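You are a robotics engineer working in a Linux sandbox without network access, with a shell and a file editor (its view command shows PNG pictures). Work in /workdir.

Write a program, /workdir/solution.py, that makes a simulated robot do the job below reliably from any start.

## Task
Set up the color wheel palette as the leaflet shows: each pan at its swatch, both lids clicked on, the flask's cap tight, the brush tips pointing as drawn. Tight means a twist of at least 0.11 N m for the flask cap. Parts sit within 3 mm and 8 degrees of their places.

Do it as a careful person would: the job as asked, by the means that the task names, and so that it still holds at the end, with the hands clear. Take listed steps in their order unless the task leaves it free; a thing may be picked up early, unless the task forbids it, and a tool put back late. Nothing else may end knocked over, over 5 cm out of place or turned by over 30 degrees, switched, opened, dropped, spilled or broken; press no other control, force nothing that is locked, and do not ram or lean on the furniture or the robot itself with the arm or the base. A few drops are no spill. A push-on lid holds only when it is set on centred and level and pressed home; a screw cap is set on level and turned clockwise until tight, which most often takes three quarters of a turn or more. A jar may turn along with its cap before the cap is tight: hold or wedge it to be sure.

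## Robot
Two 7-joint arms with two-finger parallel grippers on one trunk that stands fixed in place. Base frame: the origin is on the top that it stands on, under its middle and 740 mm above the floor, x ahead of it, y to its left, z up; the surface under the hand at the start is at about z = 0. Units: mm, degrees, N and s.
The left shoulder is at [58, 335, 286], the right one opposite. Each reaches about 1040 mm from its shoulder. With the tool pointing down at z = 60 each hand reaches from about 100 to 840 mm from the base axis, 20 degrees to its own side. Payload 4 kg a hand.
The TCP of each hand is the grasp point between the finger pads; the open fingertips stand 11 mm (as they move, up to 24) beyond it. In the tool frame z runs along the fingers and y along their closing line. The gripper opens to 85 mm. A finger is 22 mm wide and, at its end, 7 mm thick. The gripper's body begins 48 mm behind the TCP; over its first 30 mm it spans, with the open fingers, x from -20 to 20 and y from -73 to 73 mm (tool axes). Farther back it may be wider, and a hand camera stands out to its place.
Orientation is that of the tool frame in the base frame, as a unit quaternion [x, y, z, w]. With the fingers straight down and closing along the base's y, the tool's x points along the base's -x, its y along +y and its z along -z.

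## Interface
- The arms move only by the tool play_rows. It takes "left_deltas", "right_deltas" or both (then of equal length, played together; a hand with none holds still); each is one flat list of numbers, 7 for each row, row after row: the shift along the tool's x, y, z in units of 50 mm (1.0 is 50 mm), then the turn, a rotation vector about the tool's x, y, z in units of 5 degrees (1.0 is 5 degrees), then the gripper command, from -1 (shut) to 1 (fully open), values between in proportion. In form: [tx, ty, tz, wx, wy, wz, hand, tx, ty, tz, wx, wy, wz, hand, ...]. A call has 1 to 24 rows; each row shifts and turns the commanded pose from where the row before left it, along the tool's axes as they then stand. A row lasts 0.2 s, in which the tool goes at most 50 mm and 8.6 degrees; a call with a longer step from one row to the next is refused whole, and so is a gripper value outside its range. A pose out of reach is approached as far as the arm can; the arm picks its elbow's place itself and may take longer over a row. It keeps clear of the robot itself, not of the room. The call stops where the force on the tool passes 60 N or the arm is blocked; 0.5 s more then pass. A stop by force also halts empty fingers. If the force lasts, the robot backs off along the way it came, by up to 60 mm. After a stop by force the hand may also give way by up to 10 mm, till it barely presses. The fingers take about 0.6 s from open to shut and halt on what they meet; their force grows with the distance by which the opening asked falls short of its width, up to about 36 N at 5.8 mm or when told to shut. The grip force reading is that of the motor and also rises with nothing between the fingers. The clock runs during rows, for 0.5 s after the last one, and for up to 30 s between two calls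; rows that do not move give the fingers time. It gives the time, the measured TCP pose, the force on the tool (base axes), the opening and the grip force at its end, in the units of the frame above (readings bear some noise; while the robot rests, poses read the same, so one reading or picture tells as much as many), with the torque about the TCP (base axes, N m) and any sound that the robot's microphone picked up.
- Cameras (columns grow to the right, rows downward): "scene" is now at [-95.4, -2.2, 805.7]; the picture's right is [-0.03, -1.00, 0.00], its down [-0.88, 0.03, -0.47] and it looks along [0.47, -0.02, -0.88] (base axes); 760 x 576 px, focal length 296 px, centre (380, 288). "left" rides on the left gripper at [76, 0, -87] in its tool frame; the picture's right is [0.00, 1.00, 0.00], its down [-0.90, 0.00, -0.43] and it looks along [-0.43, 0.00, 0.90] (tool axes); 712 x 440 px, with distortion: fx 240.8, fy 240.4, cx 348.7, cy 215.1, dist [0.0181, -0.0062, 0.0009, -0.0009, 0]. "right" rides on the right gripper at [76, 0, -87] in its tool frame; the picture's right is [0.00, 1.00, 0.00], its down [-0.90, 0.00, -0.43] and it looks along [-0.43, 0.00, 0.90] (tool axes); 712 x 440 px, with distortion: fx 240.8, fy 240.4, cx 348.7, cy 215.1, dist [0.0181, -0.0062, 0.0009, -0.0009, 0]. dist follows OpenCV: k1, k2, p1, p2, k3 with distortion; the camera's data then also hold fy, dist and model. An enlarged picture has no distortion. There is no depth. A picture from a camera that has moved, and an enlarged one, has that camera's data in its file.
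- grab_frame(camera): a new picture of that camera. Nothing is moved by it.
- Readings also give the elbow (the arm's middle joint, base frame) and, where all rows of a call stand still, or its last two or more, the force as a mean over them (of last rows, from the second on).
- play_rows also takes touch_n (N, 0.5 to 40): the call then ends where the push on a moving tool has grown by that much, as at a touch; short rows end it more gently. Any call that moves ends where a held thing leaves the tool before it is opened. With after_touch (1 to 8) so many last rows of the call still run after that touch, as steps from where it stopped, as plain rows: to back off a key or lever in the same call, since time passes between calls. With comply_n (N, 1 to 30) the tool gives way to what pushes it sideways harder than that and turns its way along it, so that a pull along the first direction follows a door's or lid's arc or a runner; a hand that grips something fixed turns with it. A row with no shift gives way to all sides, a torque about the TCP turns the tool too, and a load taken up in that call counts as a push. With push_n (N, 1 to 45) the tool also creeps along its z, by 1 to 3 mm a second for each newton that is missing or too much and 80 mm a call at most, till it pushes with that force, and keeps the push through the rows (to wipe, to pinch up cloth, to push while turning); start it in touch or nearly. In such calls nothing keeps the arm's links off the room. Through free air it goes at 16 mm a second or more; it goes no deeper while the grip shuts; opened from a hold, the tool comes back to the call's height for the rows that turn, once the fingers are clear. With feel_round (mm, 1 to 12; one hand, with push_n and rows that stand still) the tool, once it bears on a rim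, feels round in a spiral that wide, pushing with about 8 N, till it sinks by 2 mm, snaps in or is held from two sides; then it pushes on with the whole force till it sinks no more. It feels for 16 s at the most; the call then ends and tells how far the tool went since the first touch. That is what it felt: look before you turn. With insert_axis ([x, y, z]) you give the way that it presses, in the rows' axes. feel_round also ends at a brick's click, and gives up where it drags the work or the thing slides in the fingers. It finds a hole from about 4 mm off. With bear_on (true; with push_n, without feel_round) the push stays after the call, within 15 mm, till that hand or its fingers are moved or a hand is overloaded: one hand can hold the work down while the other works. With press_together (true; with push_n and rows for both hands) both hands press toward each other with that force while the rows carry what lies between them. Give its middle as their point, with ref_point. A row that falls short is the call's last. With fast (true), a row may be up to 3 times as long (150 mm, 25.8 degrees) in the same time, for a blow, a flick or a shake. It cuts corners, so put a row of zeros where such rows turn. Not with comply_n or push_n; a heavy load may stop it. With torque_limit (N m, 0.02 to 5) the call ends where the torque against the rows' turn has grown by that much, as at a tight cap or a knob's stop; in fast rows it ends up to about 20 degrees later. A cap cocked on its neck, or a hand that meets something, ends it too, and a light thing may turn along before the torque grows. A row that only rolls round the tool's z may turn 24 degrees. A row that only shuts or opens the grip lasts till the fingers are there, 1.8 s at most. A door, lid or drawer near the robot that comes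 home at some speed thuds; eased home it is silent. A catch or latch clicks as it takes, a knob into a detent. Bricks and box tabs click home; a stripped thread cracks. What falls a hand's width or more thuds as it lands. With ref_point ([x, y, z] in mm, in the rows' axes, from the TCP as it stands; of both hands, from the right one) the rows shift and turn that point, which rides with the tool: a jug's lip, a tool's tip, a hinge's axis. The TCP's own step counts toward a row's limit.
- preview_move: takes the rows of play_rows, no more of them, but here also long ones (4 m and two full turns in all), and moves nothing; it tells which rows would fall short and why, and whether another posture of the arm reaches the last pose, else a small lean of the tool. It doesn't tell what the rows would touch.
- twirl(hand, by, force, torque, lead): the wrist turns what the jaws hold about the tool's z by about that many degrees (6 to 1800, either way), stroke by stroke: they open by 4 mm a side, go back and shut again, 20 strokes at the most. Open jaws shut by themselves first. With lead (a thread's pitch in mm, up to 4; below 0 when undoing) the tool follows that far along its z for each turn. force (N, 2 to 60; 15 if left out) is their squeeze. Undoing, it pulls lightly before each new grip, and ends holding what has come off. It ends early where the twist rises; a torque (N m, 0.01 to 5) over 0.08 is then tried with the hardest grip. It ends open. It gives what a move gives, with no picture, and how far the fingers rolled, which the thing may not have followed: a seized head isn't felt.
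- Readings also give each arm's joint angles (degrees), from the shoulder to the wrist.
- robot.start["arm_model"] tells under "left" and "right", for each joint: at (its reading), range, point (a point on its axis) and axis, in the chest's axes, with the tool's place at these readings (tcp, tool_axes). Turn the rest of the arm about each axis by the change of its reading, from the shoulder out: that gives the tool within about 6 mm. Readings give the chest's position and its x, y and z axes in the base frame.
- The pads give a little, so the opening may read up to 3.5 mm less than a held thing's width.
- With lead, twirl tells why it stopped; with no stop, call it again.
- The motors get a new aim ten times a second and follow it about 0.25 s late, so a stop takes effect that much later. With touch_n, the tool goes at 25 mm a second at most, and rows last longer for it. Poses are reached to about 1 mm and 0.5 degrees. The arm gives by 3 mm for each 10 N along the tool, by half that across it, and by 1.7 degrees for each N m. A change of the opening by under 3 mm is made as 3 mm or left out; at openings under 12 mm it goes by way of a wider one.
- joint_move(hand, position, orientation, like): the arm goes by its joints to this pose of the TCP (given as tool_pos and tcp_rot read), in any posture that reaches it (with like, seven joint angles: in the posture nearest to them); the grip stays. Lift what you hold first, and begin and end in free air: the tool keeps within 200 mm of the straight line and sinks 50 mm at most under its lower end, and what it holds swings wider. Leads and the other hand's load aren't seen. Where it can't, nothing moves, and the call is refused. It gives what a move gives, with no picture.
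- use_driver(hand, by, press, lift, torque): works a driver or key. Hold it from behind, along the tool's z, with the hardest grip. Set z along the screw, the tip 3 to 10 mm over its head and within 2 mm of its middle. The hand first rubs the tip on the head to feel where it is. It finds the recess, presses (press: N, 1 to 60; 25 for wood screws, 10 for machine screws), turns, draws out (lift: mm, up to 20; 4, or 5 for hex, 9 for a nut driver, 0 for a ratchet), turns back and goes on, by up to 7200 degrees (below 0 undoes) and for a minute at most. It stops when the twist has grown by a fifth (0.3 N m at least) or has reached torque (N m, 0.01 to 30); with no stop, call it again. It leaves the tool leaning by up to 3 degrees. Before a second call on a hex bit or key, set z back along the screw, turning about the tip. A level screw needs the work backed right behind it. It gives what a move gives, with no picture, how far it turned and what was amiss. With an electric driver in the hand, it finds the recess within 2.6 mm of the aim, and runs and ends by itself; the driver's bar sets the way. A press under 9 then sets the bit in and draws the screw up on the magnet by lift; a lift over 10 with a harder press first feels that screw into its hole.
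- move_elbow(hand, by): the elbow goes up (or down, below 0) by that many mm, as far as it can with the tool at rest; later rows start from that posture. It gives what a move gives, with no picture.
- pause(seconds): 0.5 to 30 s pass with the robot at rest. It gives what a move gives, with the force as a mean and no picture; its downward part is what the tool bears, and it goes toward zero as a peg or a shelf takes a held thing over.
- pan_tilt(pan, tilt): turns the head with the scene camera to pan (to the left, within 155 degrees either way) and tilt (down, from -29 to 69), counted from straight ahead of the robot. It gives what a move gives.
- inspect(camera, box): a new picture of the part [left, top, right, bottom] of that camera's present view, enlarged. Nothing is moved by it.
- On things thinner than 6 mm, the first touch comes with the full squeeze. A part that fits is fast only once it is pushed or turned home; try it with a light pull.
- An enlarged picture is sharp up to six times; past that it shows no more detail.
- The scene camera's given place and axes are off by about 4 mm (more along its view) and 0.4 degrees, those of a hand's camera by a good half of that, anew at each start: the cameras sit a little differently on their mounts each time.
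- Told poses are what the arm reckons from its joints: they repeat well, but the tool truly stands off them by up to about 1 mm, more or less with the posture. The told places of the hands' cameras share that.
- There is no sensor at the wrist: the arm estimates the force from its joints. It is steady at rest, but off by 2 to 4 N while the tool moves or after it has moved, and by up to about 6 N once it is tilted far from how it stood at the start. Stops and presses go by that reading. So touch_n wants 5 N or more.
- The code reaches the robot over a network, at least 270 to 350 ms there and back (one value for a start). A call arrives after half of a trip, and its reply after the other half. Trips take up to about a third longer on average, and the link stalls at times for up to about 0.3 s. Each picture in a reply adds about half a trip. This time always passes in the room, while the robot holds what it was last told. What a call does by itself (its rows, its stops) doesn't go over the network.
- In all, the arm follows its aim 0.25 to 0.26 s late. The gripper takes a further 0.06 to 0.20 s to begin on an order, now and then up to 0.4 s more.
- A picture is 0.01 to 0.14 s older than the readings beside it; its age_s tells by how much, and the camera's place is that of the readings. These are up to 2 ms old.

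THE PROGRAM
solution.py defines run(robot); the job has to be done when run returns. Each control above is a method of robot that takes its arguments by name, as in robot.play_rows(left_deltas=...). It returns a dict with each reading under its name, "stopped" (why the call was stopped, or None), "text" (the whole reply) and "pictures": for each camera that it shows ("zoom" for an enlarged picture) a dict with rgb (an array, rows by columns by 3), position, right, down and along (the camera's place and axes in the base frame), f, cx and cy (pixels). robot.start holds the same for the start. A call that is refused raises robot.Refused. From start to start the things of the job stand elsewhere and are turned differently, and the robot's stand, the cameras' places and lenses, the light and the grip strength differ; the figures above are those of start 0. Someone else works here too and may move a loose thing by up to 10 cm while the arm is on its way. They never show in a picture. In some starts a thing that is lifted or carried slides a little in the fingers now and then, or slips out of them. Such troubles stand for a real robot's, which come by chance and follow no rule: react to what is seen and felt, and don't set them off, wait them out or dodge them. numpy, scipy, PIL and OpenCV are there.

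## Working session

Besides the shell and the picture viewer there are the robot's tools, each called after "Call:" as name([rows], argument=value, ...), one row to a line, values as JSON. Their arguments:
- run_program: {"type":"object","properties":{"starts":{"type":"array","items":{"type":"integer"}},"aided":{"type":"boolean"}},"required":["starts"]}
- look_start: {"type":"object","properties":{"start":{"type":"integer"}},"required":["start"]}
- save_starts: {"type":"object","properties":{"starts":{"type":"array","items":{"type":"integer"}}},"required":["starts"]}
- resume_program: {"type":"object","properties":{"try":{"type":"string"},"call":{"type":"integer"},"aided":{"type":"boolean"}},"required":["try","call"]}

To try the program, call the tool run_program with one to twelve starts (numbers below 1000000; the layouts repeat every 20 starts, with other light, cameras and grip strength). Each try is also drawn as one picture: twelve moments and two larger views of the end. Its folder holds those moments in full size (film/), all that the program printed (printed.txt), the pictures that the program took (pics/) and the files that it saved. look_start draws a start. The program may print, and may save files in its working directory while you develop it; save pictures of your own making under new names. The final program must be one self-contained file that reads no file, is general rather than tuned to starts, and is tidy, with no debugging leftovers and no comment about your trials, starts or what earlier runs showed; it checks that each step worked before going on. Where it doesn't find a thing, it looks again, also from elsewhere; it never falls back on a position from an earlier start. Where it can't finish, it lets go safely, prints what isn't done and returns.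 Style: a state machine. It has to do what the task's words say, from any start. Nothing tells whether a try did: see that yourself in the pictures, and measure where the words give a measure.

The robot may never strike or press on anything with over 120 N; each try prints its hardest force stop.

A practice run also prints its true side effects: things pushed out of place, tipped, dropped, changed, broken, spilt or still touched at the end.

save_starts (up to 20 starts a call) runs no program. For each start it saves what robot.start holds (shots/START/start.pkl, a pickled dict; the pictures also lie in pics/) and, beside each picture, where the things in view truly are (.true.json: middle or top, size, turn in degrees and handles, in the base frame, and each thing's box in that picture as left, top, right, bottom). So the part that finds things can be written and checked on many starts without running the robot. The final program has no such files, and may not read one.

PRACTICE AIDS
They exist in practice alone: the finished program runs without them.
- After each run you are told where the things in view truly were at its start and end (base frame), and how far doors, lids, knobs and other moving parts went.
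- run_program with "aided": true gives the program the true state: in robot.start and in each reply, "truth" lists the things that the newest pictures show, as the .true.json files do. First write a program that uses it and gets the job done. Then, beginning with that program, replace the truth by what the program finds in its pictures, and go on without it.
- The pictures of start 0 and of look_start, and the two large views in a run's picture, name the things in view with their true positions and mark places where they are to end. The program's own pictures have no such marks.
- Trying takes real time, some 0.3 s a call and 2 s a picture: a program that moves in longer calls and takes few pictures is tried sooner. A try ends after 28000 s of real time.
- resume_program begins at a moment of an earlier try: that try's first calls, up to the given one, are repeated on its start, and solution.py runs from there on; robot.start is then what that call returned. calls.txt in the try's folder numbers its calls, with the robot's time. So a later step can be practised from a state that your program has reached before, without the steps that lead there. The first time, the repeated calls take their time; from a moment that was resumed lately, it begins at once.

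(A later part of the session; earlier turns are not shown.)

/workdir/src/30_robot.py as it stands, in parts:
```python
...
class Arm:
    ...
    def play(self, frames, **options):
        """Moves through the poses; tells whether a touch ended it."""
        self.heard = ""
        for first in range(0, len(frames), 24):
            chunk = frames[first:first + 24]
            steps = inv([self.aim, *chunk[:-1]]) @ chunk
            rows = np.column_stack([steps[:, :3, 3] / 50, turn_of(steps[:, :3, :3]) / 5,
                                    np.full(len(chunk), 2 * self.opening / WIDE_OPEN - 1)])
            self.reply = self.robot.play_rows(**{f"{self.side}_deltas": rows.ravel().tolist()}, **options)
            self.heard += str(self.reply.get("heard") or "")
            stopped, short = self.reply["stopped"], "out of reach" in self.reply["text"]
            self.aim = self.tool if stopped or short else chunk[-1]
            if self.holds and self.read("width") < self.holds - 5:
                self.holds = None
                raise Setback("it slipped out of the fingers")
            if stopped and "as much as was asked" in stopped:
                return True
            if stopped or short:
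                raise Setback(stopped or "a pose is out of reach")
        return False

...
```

```bash
cd /workdir; cat src/50_job.py
```

```text
# ------------------------------------------------------------------ the job

class State(Enum):
    SURVEY = auto()
    CALIBRATE = auto()
    CHOOSE = auto()
    SEARCH = auto()
    APPROACH = auto()
    GRASP = auto()
    CARRY = auto()
    SEAT = auto()
    PRESS = auto()
    SCREW = auto()
    VERIFY = auto()
    RECOVER = auto()
    INSPECT = auto()
    END = auto()


MOST_SETBACKS = 8    # for one step, and for the work between the steps
TOUCH = 7.0
LID_PUSH = 36.0
CAP_TORQUE = 0.17


class Job:
    """The state machine. Each state is a method that returns the next state or raises a Setback."""

    def __init__(self, robot):
        self.robot, self.head = robot, Camera(robot, "scene")
        self.arms = [Arm(robot, side) for side in ("left", "right")]
        self.arm, self.uncalibrated = self.arms[0], self.arms[::-1]
        self.steps, self.things, self.wheel = leaflet(), [], None
        self.step = self.thing = self.plan = None
        self.held = None    # the part in the tool's frame
        self.spot = None    # where the part was last known to be
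        self.shunned, self.setbacks, self.inspections = [], 0, 0

    def run(self):
        state = State.SURVEY
        while state is not State.END:
            try:
                state = getattr(self, state.name.lower())()
            except (Setback, self.robot.Refused) as trouble:
                state = self.count(state, trouble)
        self.finish()

    def count(self, state, trouble):
        """Books a setback; a step that keeps failing is given up."""
        step = self.step
        print(f"{step.name if step else 'palette'}, {state.name.lower()}: {trouble}")
        if step is None or step.lost:
            self.setbacks += 1
        else:
            step.setbacks += 1
            step.lost = step.setbacks >= MOST_SETBACKS or state is State.SEARCH and step.setbacks > 2
        return State.RECOVER if self.setbacks < MOST_SETBACKS else State.END

    # ---- what is known of the table

    def seat_of(self, step):
        return self.wheel @ (step.under.placed @ step.seat if step.under else step.seat)

    def placed(self, but=None):
        return [step.kind.body.at(self.wheel @ step.placed) for step in self.steps
                if step.placed is not None and step is not but]

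    def solids(self, but=None):
        if self.wheel is None:
            return TRUNK
        return [*(thing.solid for thing in self.things if thing is not but), *self.placed(),
                *(solid.at(self.wheel) for solid in FIXTURES), *TRUNK]

    def floor_at(self, thing):
        """The height under which the fingertips would meet what the thing lies on."""
        lowest = thing.solid.skin(50)[:, 2].min()
        local = apply(inv(self.wheel), thing.middle) * (1, 1, 0)
        ground = WHEEL_TOP + 4.5 * (norm(local) < 115) if BOARD.distance(local) <= 0 else min(lowest, MAT_TOP)
        return max(ground, lowest - 6 * (thing.kind is BRUSH))

    def height_over(self, thing, seat):
        """The height at which the thing's foot passes all that is on the way to its seat."""
        way = np.linspace(thing.frame[:3, 3], seat[:3, 3], 30)
        tops = [WHEEL_TOP + 14.5, thing.frame[2, 3], seat[2, 3] + thing.kind.sunk]
        for solid in (*self.placed(), *(other.solid for other in self.things if other is not thing)):
            way[:, 2] = solid.frame[2, 3]
            if solid.distance(way).min() < (110 if thing.kind is BRUSH else 55):
                tops.append(solid.skin(50)[:, 2].max())
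        return max(tops) + 12

    def take_stock(self, view):
        """Brings the list of loose parts up to date with the view."""
        placed = self.placed()
        found = [thing for thing in find_things(view, self.wheel)
                 if not any(solid.distance(thing.middle) < 2 for solid in placed)]
        for old in self.things:
            new = next((thing for thing in found if thing.overlaps(old)), None)
            if new is None and view.sees(apply(old.frame, old.kind.spots), placed).all():
                old = settle(old.kind, view, old.frame, 8)
                if old.merit > 0.45 and not any(old.overlaps(thing) for thing in found):
                    found.append(old)
            elif new is None:
                found.append(old)
            elif old.grain < new.grain and norm(new.middle - old.middle) < 4 + 12 * new.grain:
                found[found.index(new)] = old
        self.things = found

    def parts_for(self, step):
        """The loose parts that suit the step, when all of their kind are dealt out by their colours."""
        wanted = [other for other in self.steps if other.kind is step.kind and other.placed is None]
        things = [thing for thing in self.things if thing.kind is step.kind]
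        costs = np.reshape([min(thing.unlike[other.tint], 0.7) - 0.2 * thing.merit
                            for other in wanted for thing in things], (len(wanted), len(things)))
        return [things[column] for row, column in zip(*linear_sum_assignment(costs))
                if wanted[row].tint == step.tint and things[column].unlike[step.tint] < 0.6]

    def part_for(self, step):
        """Of the parts that suit the step, the nearest to the spot or else to its seat."""
        place = self.seat_of(step)[:3, 3] if self.spot is None else self.spot
        return min(self.parts_for(step), key=lambda thing: norm(thing.middle - place), default=None)

    # ---- looking

    def use(self, arm):
        """Makes the arm the working one, with the other out of its way."""
        for other in self.arms:
            if other is not arm:
                self.arm = other
                other.park(self.solids())
        self.arm = arm
        return arm

    def gaze(self, arm, place, radius, height, yaws, tiles=(1, 1)):
        self.use(arm).travel(arm.gazes(place, height, yaws), self.solids())
        return arm.look(around(place, radius), tiles)

    def overview(self):
        self.use(self.arm).park(self.solids())
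        self.robot.pan_tilt(pan=0, tilt=62)
        frame = View([self.robot.grab_frame(camera="scene")["pictures"]["scene"]]).told
        return self.head.look(frame, grid((0, 560), (-600, 600), [0]), (3, 2))

    def views(self, spot=None):
        """Views of the table, each from elsewhere, beginning around the spot."""
        looks = [self.overview]
        if spot is not None:
            looks.insert(0, functools.partial(self.gaze, self.arm, spot, 140, 200, range(-90, 91, 30), (2, 2)))
        side = 0 if spot is None else spot[1]
        for arm in sorted(self.arms, key=lambda arm: -arm.sign * side):
            looks += [functools.partial(self.gaze, arm, np.array([x, arm.sign * y, 0]), 200, 280,
                                        arm.sign * np.array(yaws), (2, 2))
                      for x, y, yaws in ((240, 590, (55, 75)), (420, 330, (0, 20)), (200, 250, (-50, -80, 50, 80)),
                                         (330, 30, (-40, -70)))]
        for look in looks:
            try:
                yield look()
            except Setback as trouble:
                print(f"a view is left out: {trouble}")

    def sight_wheel(self, view, blinds=()):
        """Measures the wheel in a hand's view."""
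        guess = pose([*self.wheel[:2, 3], WHEEL_TOP], yawed(yaw_of(self.wheel)))
        wheel, agreement = fit(WHEEL, view, guess, (2, 2, 1.5, 0.3, 0.3, 1), blinds=[*self.placed(), *blinds])
        if agreement < 0.4:
            raise Setback("the palette is not where it was")
        self.wheel = wheel

    def sight_held(self):
        """Measures the part in the fingers and the wheel under it, in one picture."""
        arm, kind = self.arm, self.step.kind
        guess = arm.tool @ self.held
        marks = around(self.seat_of(self.step)[:3, 3], 100 if kind is BRUSH else 45)
        view = arm.look(np.vstack([marks, around(apply(guess, UP * kind.patch[0]), max(kind.body.size[:2]) / 2 + 8)]))
        frame, agreement = gripped(kind, view, guess, arm.tool, self.plan.width)
        if agreement < 0.4:
            raise Setback("it does not show in the fingers")
        self.held = inv(arm.tool) @ frame
        self.sight_wheel(view, [kind.body.at(frame)])

    def tool_over_seat(self, height):
        return shifted(self.seat_of(self.step), UP * height) @ self.plan.twist @ inv(self.held)

    def sits(self, step, view):
        """The step's part as the view has it, and whether it sits in its seat."""
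        seat = shifted(self.seat_of(step), -UP * step.kind.drawn_on)
        thing = settle(step.kind, view, seat, 2)
        off = inv(seat) @ thing.frame
        turned = abs(wrapped(yaw_of(off), step.kind.period)) if step.kind.period else 0
        return thing, (thing.agreement > 0.35 and thing.unlike[step.tint] < 0.7 and norm(off[:2, 3]) < 2.2
                       and abs(off[2, 3]) < 2.2 and max(tilt_of(off), turned) < 5)

    # ---- the states

    def survey(self):
        for view in self.views():
            self.wheel = find_wheel(view)
            if self.wheel is not None:
                self.take_stock(view)
                return State.CALIBRATE
        raise Setback("it was not found")

    def calibrate(self):
        """Finds how a hand's camera truly sits, from three views of the wheel."""
        arm, views, wheels = self.uncalibrated[0], [], []
        for yaws in ((70, 50, 30), (0, -15, 15), (-70, -50, -30)):
            views.append(self.gaze(arm, self.wheel[:3, 3], 120, 165, arm.sign * np.array(yaws)))
            wheels.append(find_wheel(views[-1]))
            if wheels[-1] is None:
                raise Setback("a hand's camera does not find it")
        mount, self.wheel, miss = lens_mount(views, wheels)
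        if miss > 2:
            raise Setback("a hand's views of it disagree")
        arm.camera.mount = mount
        self.uncalibrated.remove(arm)
        return State.CALIBRATE if self.uncalibrated else State.CHOOSE

    def choose(self):
        step = next((step for step in self.steps if not step.done and not step.lost
                     and (step.under is None or step.under.done)), None)
        if step is not self.step:
            self.step, self.spot, self.shunned, self.plan = step, None, [], None
        if step is None:
            return State.INSPECT
        if step.placed is not None:
            return State.PRESS if step.kind is LID else State.SCREW
        self.thing = self.part_for(step)
        return State.SEARCH if self.thing is None else State.APPROACH

    def search(self):
        for view in self.views(self.spot):
            wheel = find_wheel(view)
            if wheel is not None and norm((wheel - self.wheel)[:2, 3]) > 2 + 20 * view.grain(wheel[:3, 3]) ** 2:
                self.wheel = pose([*wheel[:2, 3], WHEEL_TOP], yawed(yaw_of(wheel)))
            self.take_stock(view)
            if self.part_for(self.step):
                return State.CHOOSE
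        raise Setback("it was not found")

    def approach(self):
        """Goes over the part, and plans anew till the plan rests on a look from there."""
        for _ in range(5):
            thing, seat = self.thing, self.seat_of(self.step)
            self.spot, self.plan = thing.middle, None
            self.plan = plan = plan_move(self.arms, thing, seat, self.floor_at(thing), self.height_over(thing, seat),
                                         self.solids(thing), self.shunned)
            arm, lookout = self.use(plan.arm), lookouts(thing.frame @ plan.grasp)
            if np.abs(plan.posture - arm.read("joint angles")).max() < 12 and thing.grain < 0.5:
                if norm((lookout - arm.tool)[:3, 3]) < 30:
                    return State.GRASP
            arm.travel(lookout, self.solids(), plan.posture[None])
            self.take_stock(arm.look(around(thing.middle, 115 if thing.kind is BRUSH else 90)))
            self.thing = self.part_for(self.step)
            if self.thing is None:
                return State.SEARCH
        raise Setback("it is not seen twice in one place")

    def grasp(self):
        arm, plan, thing, kind = self.arm, self.plan, self.thing, self.step.kind
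        pick, over = thing.frame @ plan.grasp, kind.body.size[2] - kind.hold + 14
        arm.opening = plan.opening
        arm.line(lookouts(pick), backed(pick, over), step=30)
        near = settle(kind, arm.look(around(thing.middle, 70 if kind is BRUSH else 32)), thing.frame, 3)
        self.things.remove(thing)
        if near.merit < 0.45:
            raise Setback("it is no longer there")
        self.things.append(near)
        self.thing, frame = near, aligned(near, thing.frame)
        if near not in self.parts_for(self.step) or norm((frame - thing.frame)[:3, 3]) > 6 \
                or angle_between(frame, thing.frame) > 8:
            raise Setback("it looks different from close by")
        pick = frame @ plan.grasp
        pick = shifted(pick, UP * max(self.floor_at(near) - self.floor_at(thing) - (frame - thing.frame)[2, 3], 0))
        arm.line(arm.true_to(backed(pick, over - 10)))
        if arm.line(arm.true_to(pick), step=4, touch_n=TOUCH):
            if arm.tool[2, 3] > pick[2, 3] + 2.5:
                raise Setback("the fingers met something")
            arm.lift(0.8)
        arm.grip(0)
        self.things.remove(near)
        if abs(arm.read("width") - plan.width) > 3.5:
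            raise Setback("the fingers did not close on it")
        arm.holds, self.held = arm.read("width"), centred(kind, inv(arm.tool) @ frame, inv(plan.grasp))
        return State.CARRY

    def carry(self):
        arm, plan = self.arm, self.plan
        arm.lift(plan.height - self.thing.frame[2, 3], step=12)
        arm.line(self.tool_over_seat(plan.height - self.seat_of(self.step)[2, 3]), spin=plan.spin)
        return State.SEAT

    def seat(self):
        """Lines the part up over its seat and lowers it in by feel."""
        arm, kind = self.arm, self.step.kind
        for _ in range(7):
            self.sight_held()
            goal = self.tool_over_seat(kind.sunk + 3)
            if clearance(self.tool_over_seat(1), self.plan.width, self.solids()) < 0:
                raise Setback("it has slid too far in the fingers")
            off = self.held[:3, 3] @ (arm.tool - goal)[:3, :3].T + (arm.tool - goal)[:3, 3]
            if norm(off[:2]) > 1.0 or abs(off[2]) > 2 or angle_between(arm.tool, goal) > 2:
                arm.line(arm.true_to(shifted(goal, UP * 4)))
                arm.line(arm.true_to(goal), step=2)
                continue
            arm.line(*(arm.true_to(self.tool_over_seat(height)) for height in (kind.sunk + 1, -2.5)),
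                     step=1.5, touch_n=TOUCH)
            if not self.is_down():
                arm.lift(-5, step=1.2, touch_n=TOUCH + 2)
            if self.is_down():
                return self.release()
            arm.lift(4)
        raise Setback("it does not go into its seat")

    def is_down(self):
        foot = self.arm.tool @ self.held
        return foot[2, 3] - self.seat_of(self.step)[2, 3] < max(self.step.kind.sunk - 2.3, 1.8)

    def release(self):
        step = self.step
        self.spot = self.seat_of(step)[:3, 3]
        if step.kind is CAP:
            return State.SCREW
        self.arm.grip(self.plan.width + 7)
        return State.PRESS if step.kind is LID else State.VERIFY

    def upright_over(self, frame, height, opening):
        """The tool pointing straight down, with its fingertips at the height over the frame's origin."""
        yaw = yaw_of(self.arm.aim @ pose(rotation=tool_down(0).T))
        return pose(frame[:3, 3] + UP * (height + tip_reach(opening)), tool_down(yaw))

    def press(self):
        """Presses the lid home with the shut fingers."""
        arm, seat, top = self.arm, self.seat_of(self.step), LID.body.size[2]
        arm.lift(top + 12)
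        arm.grip(0)
        arm.line(self.upright_over(seat, top + 4, 0))
        arm.line(arm.true_to(self.upright_over(seat, top - 22, 0)), step=1.5, touch_n=LID_PUSH)
        home = "snap" in arm.heard or arm.tip[2] < seat[2, 3] + top - 0.7 * LID.drawn_on
        arm.lift(12)
        arm.grip(LID.body.size[0] + 14)
        if not home:
            raise Setback("it did not click")
        return State.VERIFY

    def screw(self):
        arm, seat, width = self.arm, self.seat_of(self.step), CAP.body.size[0]
        upright = self.upright_over(seat, CAP.hold, width)
        if angle_between(arm.tool, upright) > 1.5:
            arm.grip(width + 10)
            arm.line(arm.true_to(upright), step=3)
        for _ in range(4):
            arm.twirl(by=720, force=15, torque=CAP_TORQUE, lead=2.4)
            if "twist" in arm.reply["text"] or arm.reply["stopped"]:
                arm.grip(width + 14)
                return State.VERIFY
        raise Setback("it does not get tight")

    def verify(self):
        arm, step = self.arm, self.step
        arm.lift(step.kind.body.size[2] - step.kind.hold + 14)
        view = arm.look(around(self.spot, 100 if step.kind is BRUSH else 50))
        self.sight_wheel(view, [step.kind.body.at(self.seat_of(step))])
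        thing, sits = self.sits(step, view)
        if not sits:
            raise Setback("it does not sit in its seat")
        local = inv(self.wheel) @ self.seat_of(step)
        step.placed = shifted(local, (inv(self.wheel) @ thing.frame - local)[:3, 3] * (1, 1, 0))
        step.done = True
        return State.CHOOSE

    def recover(self):
        """Sets down what the hand holds, draws it up, and looks anew."""
        arm = self.arm
        if self.plan is not None:
            self.shunned.append((arm, self.thing.frame @ self.plan.grasp))
        if arm.holds:
            self.put_back()
        elif self.held is not None:
            self.spot = arm.tip * (1, 1, 0) + UP * WHEEL_TOP
        self.held = self.plan = None
        if arm.opening < arm.read("width") - 1:
            arm.grip(arm.read("width") + 7)
        arm.rise()
        if self.step is None:
            return State.SURVEY if self.uncalibrated else State.CHOOSE
        return State.CHOOSE if self.step.lost else State.SEARCH

    def put_back(self):
        """Sets the held part down where it was taken; if that has failed once, where it is."""
        arm, plan = self.arm, self.plan
        self.plan = None
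        if plan is not None:
            self.spot, back = self.thing.middle, self.thing.frame @ plan.grasp
            high = shifted(back, UP * (plan.height - self.thing.frame[2, 3]))
            arm.lift(max(high[2, 3] - arm.aim[2, 3], 0), step=12)
            there = norm((high - arm.aim)[:2, 3]) < 5
            arm.line(high, spin=0 if there else -plan.spin)
        arm.lift(-max(arm.tip[2], 0), step=3, touch_n=TOUCH)
        arm.grip(arm.holds + 7)

    def inspect(self):
        return State.END

    def finish(self):
        """Lets go safely, clears the hands away, and tells what is not done."""
        for action in (self.put_back,) * bool(self.arm.holds) + tuple(
                functools.partial(arm.park, self.solids()) for arm in self.arms):
            try:
                action()
            except (Setback, self.robot.Refused) as trouble:
                print(f"clearing away: {trouble}")
        undone = [step.name for step in self.steps if not step.done]
        print(f"Not done: {', '.join(undone)}." if undone else "The palette is set up.")


def run(robot):
    Job(robot).run()
```

```bash
cd /workdir; ls runs | tail -20; cat dd.py; ls runs/013_start2* ; cat runs/013_*/printed.txt
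```

```text
011_start31
011_start32
011_start33
011_start34
011_start35
011_start36
011_start37
011_start38
011_start39
011_start45
011_start47
012_start0
013_start1
013_start2
013_start3
013_start4
013_start5
013_start7
014_start0
015_start0
"""dev: load the survey collections"""
import glob,json,pickle,cv2,numpy as np,os
np.set_printoptions(precision=2,suppress=True,linewidth=170)
def loadpic(png):
    d=json.load(open(png[:-4]+'.json')); d['rgb']=cv2.imread(png)[:,:,::-1].copy(); return d
def save(n,rgb): cv2.imwrite(n,np.ascontiguousarray(np.clip(rgb,0,255).astype(np.uint8)[:,:,::-1]))
RUNS=sorted(glob.glob('runs/010_*')+glob.glob('runs/011_*'))
def survey(run):
    F=sorted(glob.glob(run+'/pics/*_zoom.png')); o=pickle.load(open(run+'/c1.pkl','rb')); out={}; i=0; truth={}
    for k,v in o.items():
        out[k]=[loadpic(f) for f in F[i:i+len(v)]]; i+=len(v)
        for z in v:
            for t in (z['truth'] or []):
                key=(t['name'],round(t['centre'][0]/10),round(t['centre'][1]/10)); truth[key]=t
    return out,list(truth.values())
def tiled(ims,cols):
    H=max(i.shape[0] for i in ims);W=max(i.shape[1] for i in ims); rows=-(-len(ims)//cols)
    o=np.zeros((rows*H,cols*W,3),np.uint8)
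    for k,i in enumerate(ims): o[k//cols*H:k//cols*H+i.shape[0],k%cols*W:k%cols*W+i.shape[1]]=np.clip(i,0,255)
    return o
def mosaic(ps):
    f=ps[0]['f']; x0=min(-p['cx'] for p in ps); y0=min(-p['cy'] for p in ps)
    x1=max(p['rgb'].shape[1]-p['cx'] for p in ps); y1=max(p['rgb'].shape[0]-p['cy'] for p in ps)
    o=np.zeros((int(y1-y0),int(x1-x0),3),np.uint8)
    for p in ps: cv2.warpAffine(p['rgb'],np.float32([[1,0,-p['cx']-x0],[0,1,-p['cy']-y0]]),o.shape[1::-1],o,borderMode=cv2.BORDER_TRANSPARENT)
    return dict(ps[0],rgb=o,cx=-x0,cy=-y0)
calls.txt
film
film.png
log.txt
pics
printed.txt
rec.pkl
solution.py
ochre pan, seat: it does not go into its seat
turquoise pan, seat: it does not go into its seat
turquoise pan, grasp: it is no longer there
umber pan, verify: it does not sit in its seat
red brush, verify: it does not sit in its seat
The palette is set up.
orange pan, verify: it does not sit in its seat
orange pan, grasp: it looks different from close by
ochre pan, seat: it does not go into its seat
turquoise pan, verify: it does not sit in its seat
turquoise pan, approach: the fingers cannot get at it
turquoise pan, approach: the fingers cannot get at it
turquoise pan, approach: the fingers cannot get at it
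turquoise pan, approach: the fingers cannot get at it
turquoise pan, approach: the fingers cannot get at it
turquoise pan, approach: the fingers cannot get at it
turquoise pan, approach: the fingers cannot get at it
violet pan, verify: it does not sit in its seat
violet pan, verify: it does not sit in its seat
violet pan, grasp: stopped in row 1 (right hand): the held thing left the tool; the commanded pose is now the measured one
violet pan, grasp: it looks different from close by
rose pan, grasp: it looks different from close by
umber pan, grasp: it is no longer there
red brush, approach: it is not seen twice in one place
red brush, approach: it is not seen twice in one place
red brush, verify: it does not sit in its seat
red brush, grasp: it looks different from close by
red brush, grasp: it looks different from close by
Not done: turquoise pan.
ochre pan, seat: it does not go into its seat
turquoise pan, seat: it does not go into its seat
turquoise pan, seat: it does not go into its seat
rose pan, grasp: it is no longer there
rose pan, verify: it does not sit in its seat
rose pan, approach: the fingers cannot get at it
rose pan, approach: the fingers cannot get at it
rose pan, approach: the fingers cannot get at it
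rose pan, approach: the fingers cannot get at it
rose pan, approach: the fingers cannot get at it
rose pan, approach: the fingers cannot get at it
right cup's lid, grasp: the fingers did not close on it
right cup's lid, grasp: the fingers did not close on it
green brush, grasp: it looks different from close by
Not done: rose pan.
scarlet pan, grasp: it is no longer there
gray pan, grasp: it looks different from close by
umber pan, grasp: the fingers did not close on it
red brush, verify: it does not sit in its seat
The palette is set up.
scarlet pan, approach: no hand can bring it to its place
scarlet pan, grasp: it is no longer there
ochre pan, seat: it has slid too far in the fingers
lemon pan, seat: it does not go into its seat
rose pan, verify: it does not sit in its seat
rose pan, grasp: it looks different from close by
gray pan, grasp: it looks different from close by
sap green pan, verify: it does not sit in its seat
left cup, grasp: it looks different from close by
green brush, grasp: it looks different from close by
green brush, grasp: it looks different from close by
The palette is set up.
ochre pan, seat: it does not go into its seat
ochre pan, seat: it does not go into its seat
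ochre pan, seat: it does not go into its seat
turquoise pan, seat: it does not go into its seat
turquoise pan, seat: it does not go into its seat
turquoise pan, seat: it does not go into its seat
violet pan, grasp: it looks different from close by
violet pan, grasp: it looks different from close by
violet pan, verify: it does not sit in its seat
violet pan, approach: the fingers cannot get at it
violet pan, approach: the fingers cannot get at it
violet pan, approach: the fingers cannot get at it
violet pan, approach: the fingers cannot get at it
violet pan, approach: the fingers cannot get at it
rose pan, verify: it does not sit in its seat
rose pan, grasp: the fingers did not close on it
rose pan, recover: stopped in row 2 (left hand): the held thing left the tool; the commanded pose is now the measured one
black pan, seat: it does not go into its seat
black pan, carry: it slipped out of the fingers
umber pan, seat: it does not go into its seat
a view is left out: a pose is out of reach
umber pan, search: it was not found
a view is left out: there is no clear way for the arm
umber pan, search: it was not found
Not done: violet pan, umber pan.
```

View /workdir/start0/pics/000_scene.png

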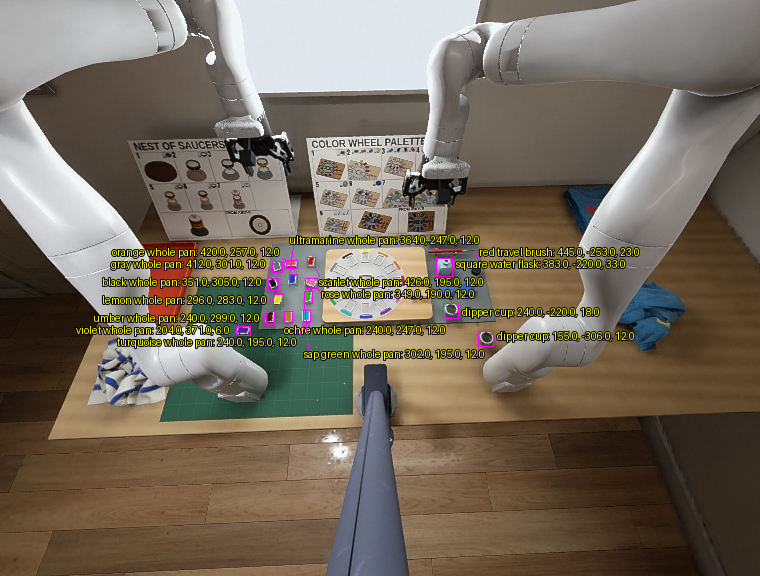

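```bash
cd /workdir; cat > lg.py <<'EOF'
"""lg.py run step-name [from-state]: the log of one step"""
import sys,re,glob
run=glob.glob('runs/'+sys.argv[1]+'*')[0]; name=sys.argv[2]; on=False; n=0
states=sys.argv[3].split(',') if len(sys.argv)>3 else None
for l in open(run+'/log.txt'):
    if l.startswith('=='): on=(name in l) and (states is None or l.split()[1] in states)
    if on and not l.startswith('  stock') and ' inspect ' not in l:
        l=re.sub(r'\s+',' ',l.rstrip()).replace('stopped in row','stop row').replace('; the commanded pose is now the measured one','').replace('play_rows ','').replace("the push on the tool grew by as much as was asked",'TOUCH')
        print(l[:230])
EOF
python lg.py 013_start7 ochre | head -70
```

```text
== APPROACH ochre pan (real 70 cpu 14)
 plan left thing [238.63 348.92 1. ] yaw 3.4 tilt 4.0 agr 0.98 odd 0.04 vs ochre whol [-1.5 1.6 -5.5] lean -20 w 20/34 spin -33 h 49 q [-49. 37. -72. 119. 31. 72. -45.]
 #65 l n3 p[384.2, 48.4, 163.8] F[1.7, 3.7, -0.4] w26.8 t131
 #66 l n1 p[383.8, 48.3, 163.3] F[1.5, 3.3, 0.2] w85.1 t132
 #67 joint_move l n0 p[292.9, 341.5, 164.1] F[0.1, 1.7, 0.4] w85.1 t135
 plan left thing [239.5 348.15 6.93] yaw 3.4 tilt 0.0 agr 0.97 odd 0.01 vs ochre whol [-0.5 1.2 0.4] lean -20 w 20/34 spin -33 h 49 q [-53. 37. -71. 118. 29. 72. -38.]
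== GRASP ochre pan (real 74 cpu 15)
 #69 l n5 p[255.3, 349.3, 55.2] F[0.8, 1.8, 1.6] w34.4 t139
 near [239.62 348.05 6.75] yaw 3.4 tilt 0.1 agr 0.90 odd 0.23 moved [ 0.1 -0.1 -0.2] 0.1 vs ochre whol [-0.4 1. 0.3]
 #71 l n1 p[251.6, 348.0, 45.1] F[1.5, 3.1, 2.1] w34.4 t140
 #72 l n3 {'touch_n': 7.0} p[247.9, 348.3, 34.5] F[0.5, 2.7, 0.6] w34.4 t142
 #73 l n1 p[248.0, 348.4, 34.9] F[0.4, 3.2, 1.2] w19.9 t143
== CARRY ochre pan (real 77 cpu 15)
 #74 l n4 p[248.2, 349.1, 76.5] F[2.0, 1.5, 0.6] w19.9 t145
 #75 l n13 p[421.6, 74.9, 77.6] F[0.2, 2.7, 1.6] w19.9 t148
== SEAT ochre pan (real 80 cpu 15)
 held [ 1.45 -0.32 29.3 ] dr [ 0.1 0.2 -0.1] d [-0.27 -0.32 -0.02] agr 0.90
 wheel [339.09 124.08 23.34] yaw -0.1 tilt 0.2 agr 0.96
 off seat [-0.98 -0.88 26.25] r[-0.2 -0.3 -0. ]
 #77 l n1 p[423.9, 75.1, 63.7] F[0.1, 1.4, 1.3] w19.9 t150
 #78 l n3 p[422.9, 75.2, 59.9] F[-0.4, 1.9, 1.1] w19.9 t152
 held [ 1.38 -0.23 29.19] dr [ 0.2 -0. -0.1] d [-0.07 0.09 -0.11] agr 0.82
 wheel [338.97 124.24 23.44] yaw 0.0 tilt 0.1 agr 0.96
 off seat [ 0.17 -0.29 8.56] r[ 0.1 -0.3 -0.1]
 #80 l n8 {'touch_n': 7.0} p[423.1, 75.8, 54.6] F[-0.3, 1.9, 1.4] w19.9 t155 stop row 8 (left hand): the force on the tool changed by as much as was asked; the commanded pose now lies on the row's line, as far along as the tool go
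 down False [0.05 0.32 3.26] r[ 0.1 -0.3 -0.1]
 #81 l n5 {'touch_n': 9.0} p[423.1, 75.8, 54.6] F[-0.6, 2.1, 1.1] w19.9 t157 stop row 5 (left hand): the force on the tool changed by as much as was asked; the commanded pose now lies on the row's line, as far along as the tool go
 down False [0.05 0.32 3.26] r[ 0.1 -0.3 -0.1]
 #82 l n1 p[423.1, 75.6, 58.8] F[-0.6, 0.3, -0.7] w19.9 t158
 held [ 1.58 -0.25 29.4 ] dr [ 0.2 -0.5 -0. ] d [ 0.2 -0.02 0.21] agr 0.87
 wheel [338.98 124.05 23.37] yaw -0.0 tilt 0.1 agr 0.98
 off seat [0.16 0.35 7.27] r[ 0.3 0.2 -0.1]
 #84 l n7 {'touch_n': 7.0} p[422.9, 75.4, 54.7] F[-0.2, 1.5, 1.7] w19.9 t160 stop row 6 (left hand): the force on the tool changed by as much as was asked; the commanded pose now lies on the row's line, as far along as the tool go
 down False [ 0.2 -0.14 3.14] r[-0.2 -0.1 -0. ]
 #85 l n5 {'touch_n': 9.0} p[422.9, 75.4, 54.7] F[0.0, 2.3, 1.8] w19.9 t162 stop row 5 (left hand): the force on the tool changed by as much as was asked; the commanded pose now lies on the row's line, as far along as the tool got
 down False [ 0.2 -0.14 3.14] r[-0.2 -0.1 -0. ]
 #86 l n1 p[422.8, 75.6, 58.9] F[-0.1, 1.2, 0.7] w19.9 t164
 held [ 1.52 0.17 29.47] dr [ 0.1 -0.1 -0. ] d [-0.06 0.42 0.07] agr 0.87
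 wheel [338.9 123.92 23.44] yaw 0.0 tilt 0.1 agr 0.98
 off seat [-0.06 -0.3 7.22] r[ 0. -0. -0.]
 #88 l n7 {'touch_n': 7.0} p[423.1, 76.1, 54.8] F[0.9, 0.7, 2.5] w19.9 t166 stop row 7 (left hand): the force on the tool changed by as much as was asked; the commanded pose now lies on the row's line, as far along as the tool got
 down False [-0.06 0.28 3.13] r[ 0. 0. -0.]
 #89 l n5 {'touch_n': 9.0} p[423.1, 76.1, 54.8] F[0.5, 0.8, 2.5] w19.9 t168 stop row 5 (left hand): the force on the tool changed by as much as was asked; the commanded pose now lies on the row's line, as far along as the tool got
 down False [-0.06 0.28 3.13] r[ 0. 0. -0.]
 #90 l n1 p[423.7, 75.9, 58.4] F[1.6, 0.8, 0.5] w19.9 t169
 held [ 0.51 -0.26 29.61] dr [ 0.1 -1.2 0.1] d [-1.01 -0.43 0.14] agr 0.83
 wheel [338.68 124.06 23.46] yaw 0.1 tilt 0.1 agr 0.98
 off seat [-0.17 0.71 6.94] r[ 0.1 1.2 -0.2]
 #92 l n8 {'touch_n': 7.0} p[422.8, 75.5, 54.8] F[1.1, 3.0, 1.3] w19.9 t172 stop row 8 (left hand): the force on the tool changed by as much as was asked; the commanded pose now lies on the row's line, as far along as the tool got
 down False [-0.28 -0.09 3.18] r[ 0.1 0.3 -0.2]
 #93 l n5 {'touch_n': 9.0} p[422.8, 75.5, 54.7] F[1.6, 3.2, 1.4] w19.9 t174 stop row 5 (left hand): the force on the tool changed by as much as was asked; the commanded pose now lies on the row's line, as far along as the tool got
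 down False [-0.28 -0.09 3.08] r[ 0.1 0.3 -0.2]
 #94 l n1 p[422.5, 75.7, 58.5] F[1.0, 2.8, 0.2] w19.9 t176
 held [-1.59 -0.15 30.49] dr [ 0.2 -3.6 -0.1] d [-2.1 0.11 0.89] agr 0.96
 wheel [338.82 124.12 23.5 ] yaw 0.0 tilt 0.1 agr 0.98
 off seat [-3. -0.22 6.65] r[ 0.3 3.9 -0.1]
 #96 l n1 p[424.0, 75.3, 64.3] F[0.3, 2.3, 0.8] w19.9 t177
 #97 l n3 p[423.1, 75.5, 60.2] F[0.4, 2.2, 0.8] w19.9 t179
 held [-1.48 -0.14 30.27] dr [ 0.1 -0.1 -0. ] d [ 0.11 0.01 -0.22] agr 0.73
 wheel [338.94 124.25 23.36] yaw -0.0 tilt 0.1 agr 0.96
 off seat [-0.25 -0.29 7.94] r[ 0.2 0. -0. ]
 #99 l n8 {'touch_n': 7.0} p[423.4, 76.0, 55.5] F[-1.2, 3.2, 0.9] w19.9 t182 stop row 7 (left hand): the force on the tool changed by as much as was asked; the commanded pose now lies on the row's line, as far along as the tool go
 down False [-0.28 0.21 3.26] r[ 0. 0.1 -0. ]
 #100 l n5 {'touch_n': 9.0} p[423.3, 76.1, 55.3] F[-1.2, 3.5, 1.1] w19.9 t184 stop row 5 (left hand): the force on the tool changed by as much as was asked; the commanded pose now lies on the row's line, as far along as the tool g
 down False [-0.41 0.24 3.06] r[ 0. 0.1 -0. ]
 #101 l n1 p[423.7, 76.3, 58.6] F[0.3, 3.2, -1.0] w19.9 t185
!! SETBACK SEAT it does not go into its seat
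== RECOVER ochre pan (real 103 cpu 15)
 #102 l n2 p[423.2, 75.6, 76.3] F[-0.7, 1.5, -0.2] w19.9 t186
 #103 l n13 p[246.8, 348.3, 75.0] F[0.5, 1.4, 0.5] w19.9 t190Traceback (most recent call last):
  File "/workdir/lg.py", line 9, in <module>
    print(l[:230])
    ~~~~~^^^^^^^^^
BrokenPipeError: [Errno 32] Broken pipe
```

```bash
cd /workdir; sed -i 's/.replace("the push on the tool grew by as much as was asked",.TOUCH.)/.replace("the force on the tool changed by as much as was asked","TOUCH").split("; the commanded")[0]/' lg.py; python lg.py 013_start2 turquoise 2>/dev/null | head -48
```

```text
== APPROACH turquoise pan (real 211 cpu 29)
 plan left thing [240.7 245.12 6.58] yaw 5.1 tilt 0.0 agr 1.00 odd 0.04 vs turquoise [0.7 0.1 0.1] lean -10 w 20/34 spin -35 h 49 q [-43. 33. -84. 128. 30. 60. -64.]
 #205 l n3 p[428.1, 73.8, 163.8] F[1.8, 1.1, 2.0] w27.5 t378
 #206 l n1 p[427.7, 73.6, 163.3] F[1.6, 0.9, 1.9] w85.3 t380
 #207 joint_move l n0 p[267.2, 248.0, 164.3] F[1.3, 0.7, 0.0] w85.3 t382
 plan left thing [240.7 245.12 6.58] yaw 5.1 tilt 0.0 agr 1.00 odd 0.04 vs turquoise [0.7 0.1 0.1] lean -10 w 20/34 spin -35 h 49 q [-43. 33. -84. 128. 30. 60. -64.]
== GRASP turquoise pan (real 215 cpu 30)
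 #209 l n5 p[248.3, 245.4, 54.2] F[0.3, 0.8, 1.3] w34.3 t386
 near [240.91 245.24 6.61] yaw 5.1 tilt 0.0 agr 0.92 odd 0.04 moved [0.2 0.1 0. ] 0.1 vs turquoise [0.9 0.2 0.1]
 #211 l n1 p[246.9, 245.8, 44.8] F[0.3, 1.9, 1.2] w34.3 t388
 #212 l n3 {'touch_n': 7.0} p[245.6, 245.5, 34.4] F[1.1, 2.0, 1.1] w34.3 t389
 #213 l n1 p[245.5, 245.4, 34.2] F[1.1, 1.9, 1.0] w20.1 t391
== CARRY turquoise pan (real 218 cpu 30)
 #214 l n4 p[246.0, 246.1, 76.9] F[0.4, 0.8, 1.3] w20.1 t392
 #215 l n8 p[267.4, 114.3, 76.8] F[1.5, 1.7, -1.1] w20.1 t395
== SEAT turquoise pan (real 220 cpu 30)
 held [-5.79 -0.2 35.7 ] dr [ 0.1 -2.8 0.2] d [-6.11 -0.2 7.73] agr 0.68
 wheel [340.97 73.13 22.78] yaw 0.1 tilt 0.2 agr 1.00
 off seat [-7.8 -0.67 19.58] r[ 0.2 2.4 -0.1]
 #217 l n1 p[272.9, 112.1, 69.1] F[1.2, 1.6, -0.9] w20.1 t396
 #218 l n3 p[273.2, 111.9, 64.9] F[1.4, 0.6, -0.3] w20.1 t398
 held [-5.59 -0.11 35.02] dr [ 0.1 -1.2 0. ] d [ 0.19 0.09 -0.68] agr 0.77
 wheel [340.97 73.15 22.96] yaw 0.1 tilt 0.1 agr 0.98
 off seat [ 0.01 -0.13 7.82] r[ 0. 1.6 -0.3]
 #220 l n8 {'touch_n': 7.0} p[272.7, 112.2, 55.9] F[2.1, 0.1, 2.0] w20.1 t401
 down True [ 0.33 -0.23 -1.43] r[-0.2 0.1 -0.3]
 down True [ 0.33 -0.23 -1.43] r[-0.2 0.1 -0.3]
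 #221 l n1 p[272.7, 112.4, 54.6] F[2.5, -0.4, -0.7] w27.5 t402
== VERIFY turquoise pan (real 225 cpu 30)
 #222 l n1 p[272.1, 112.5, 75.1] F[2.8, -0.2, -0.6] w27.5 t403
 wheel [340.95 73.33 22.65] yaw 0.1 tilt 0.2 agr 0.96
 sits turquoise pan False [-4.67 -0.45 2.87] yaw -0.2 tilt 6.2 agr 0.94 unlike 0.05
!! SETBACK VERIFY it does not sit in its seat
== RECOVER turquoise pan (real 226 cpu 31)
 #224 l n3 p[272.1, 112.5, 163.9] F[1.0, -1.8, 0.4] w27.5 t406
 #225 l n1 p[271.8, 112.7, 163.3] F[1.1, -2.3, 0.1] w85.3 t407
== SEARCH turquoise pan (real 227 cpu 31)
 #226 joint_move l n0 p[269.8, 62.4, 200.3] F[-0.3, 1.4, -0.2] w85.3 t411
 wheel [341.15 72.96 22.37] yaw 0.1 tilt 0.0 agr 0.90
 wheel [341.16 72.97 22.35] yaw 0.1 tilt 0.1 agr 0.89
 find_wheel [341.16 72.97 22.35] yaw 0.1 tilt 0.1
== CHOOSE turquoise pan (real 234 cpu 34)
== APPROACH turquoise pan (real 234 cpu 34)
!! SETBACK APPROACH the fingers cannot get at it
== RECOVER turquoise pan (real 234 cpu 34)
== SEARCH turquoise pan (real 234 cpu 34)
 #231 joint_move l n0 p[269.6, 67.5, 199.9] F[0.6, 1.6, -0.1] w85.3 t418
 wheel [341.38 72.98 22.35] yaw 0.1 tilt 0.0 agr 0.89
```

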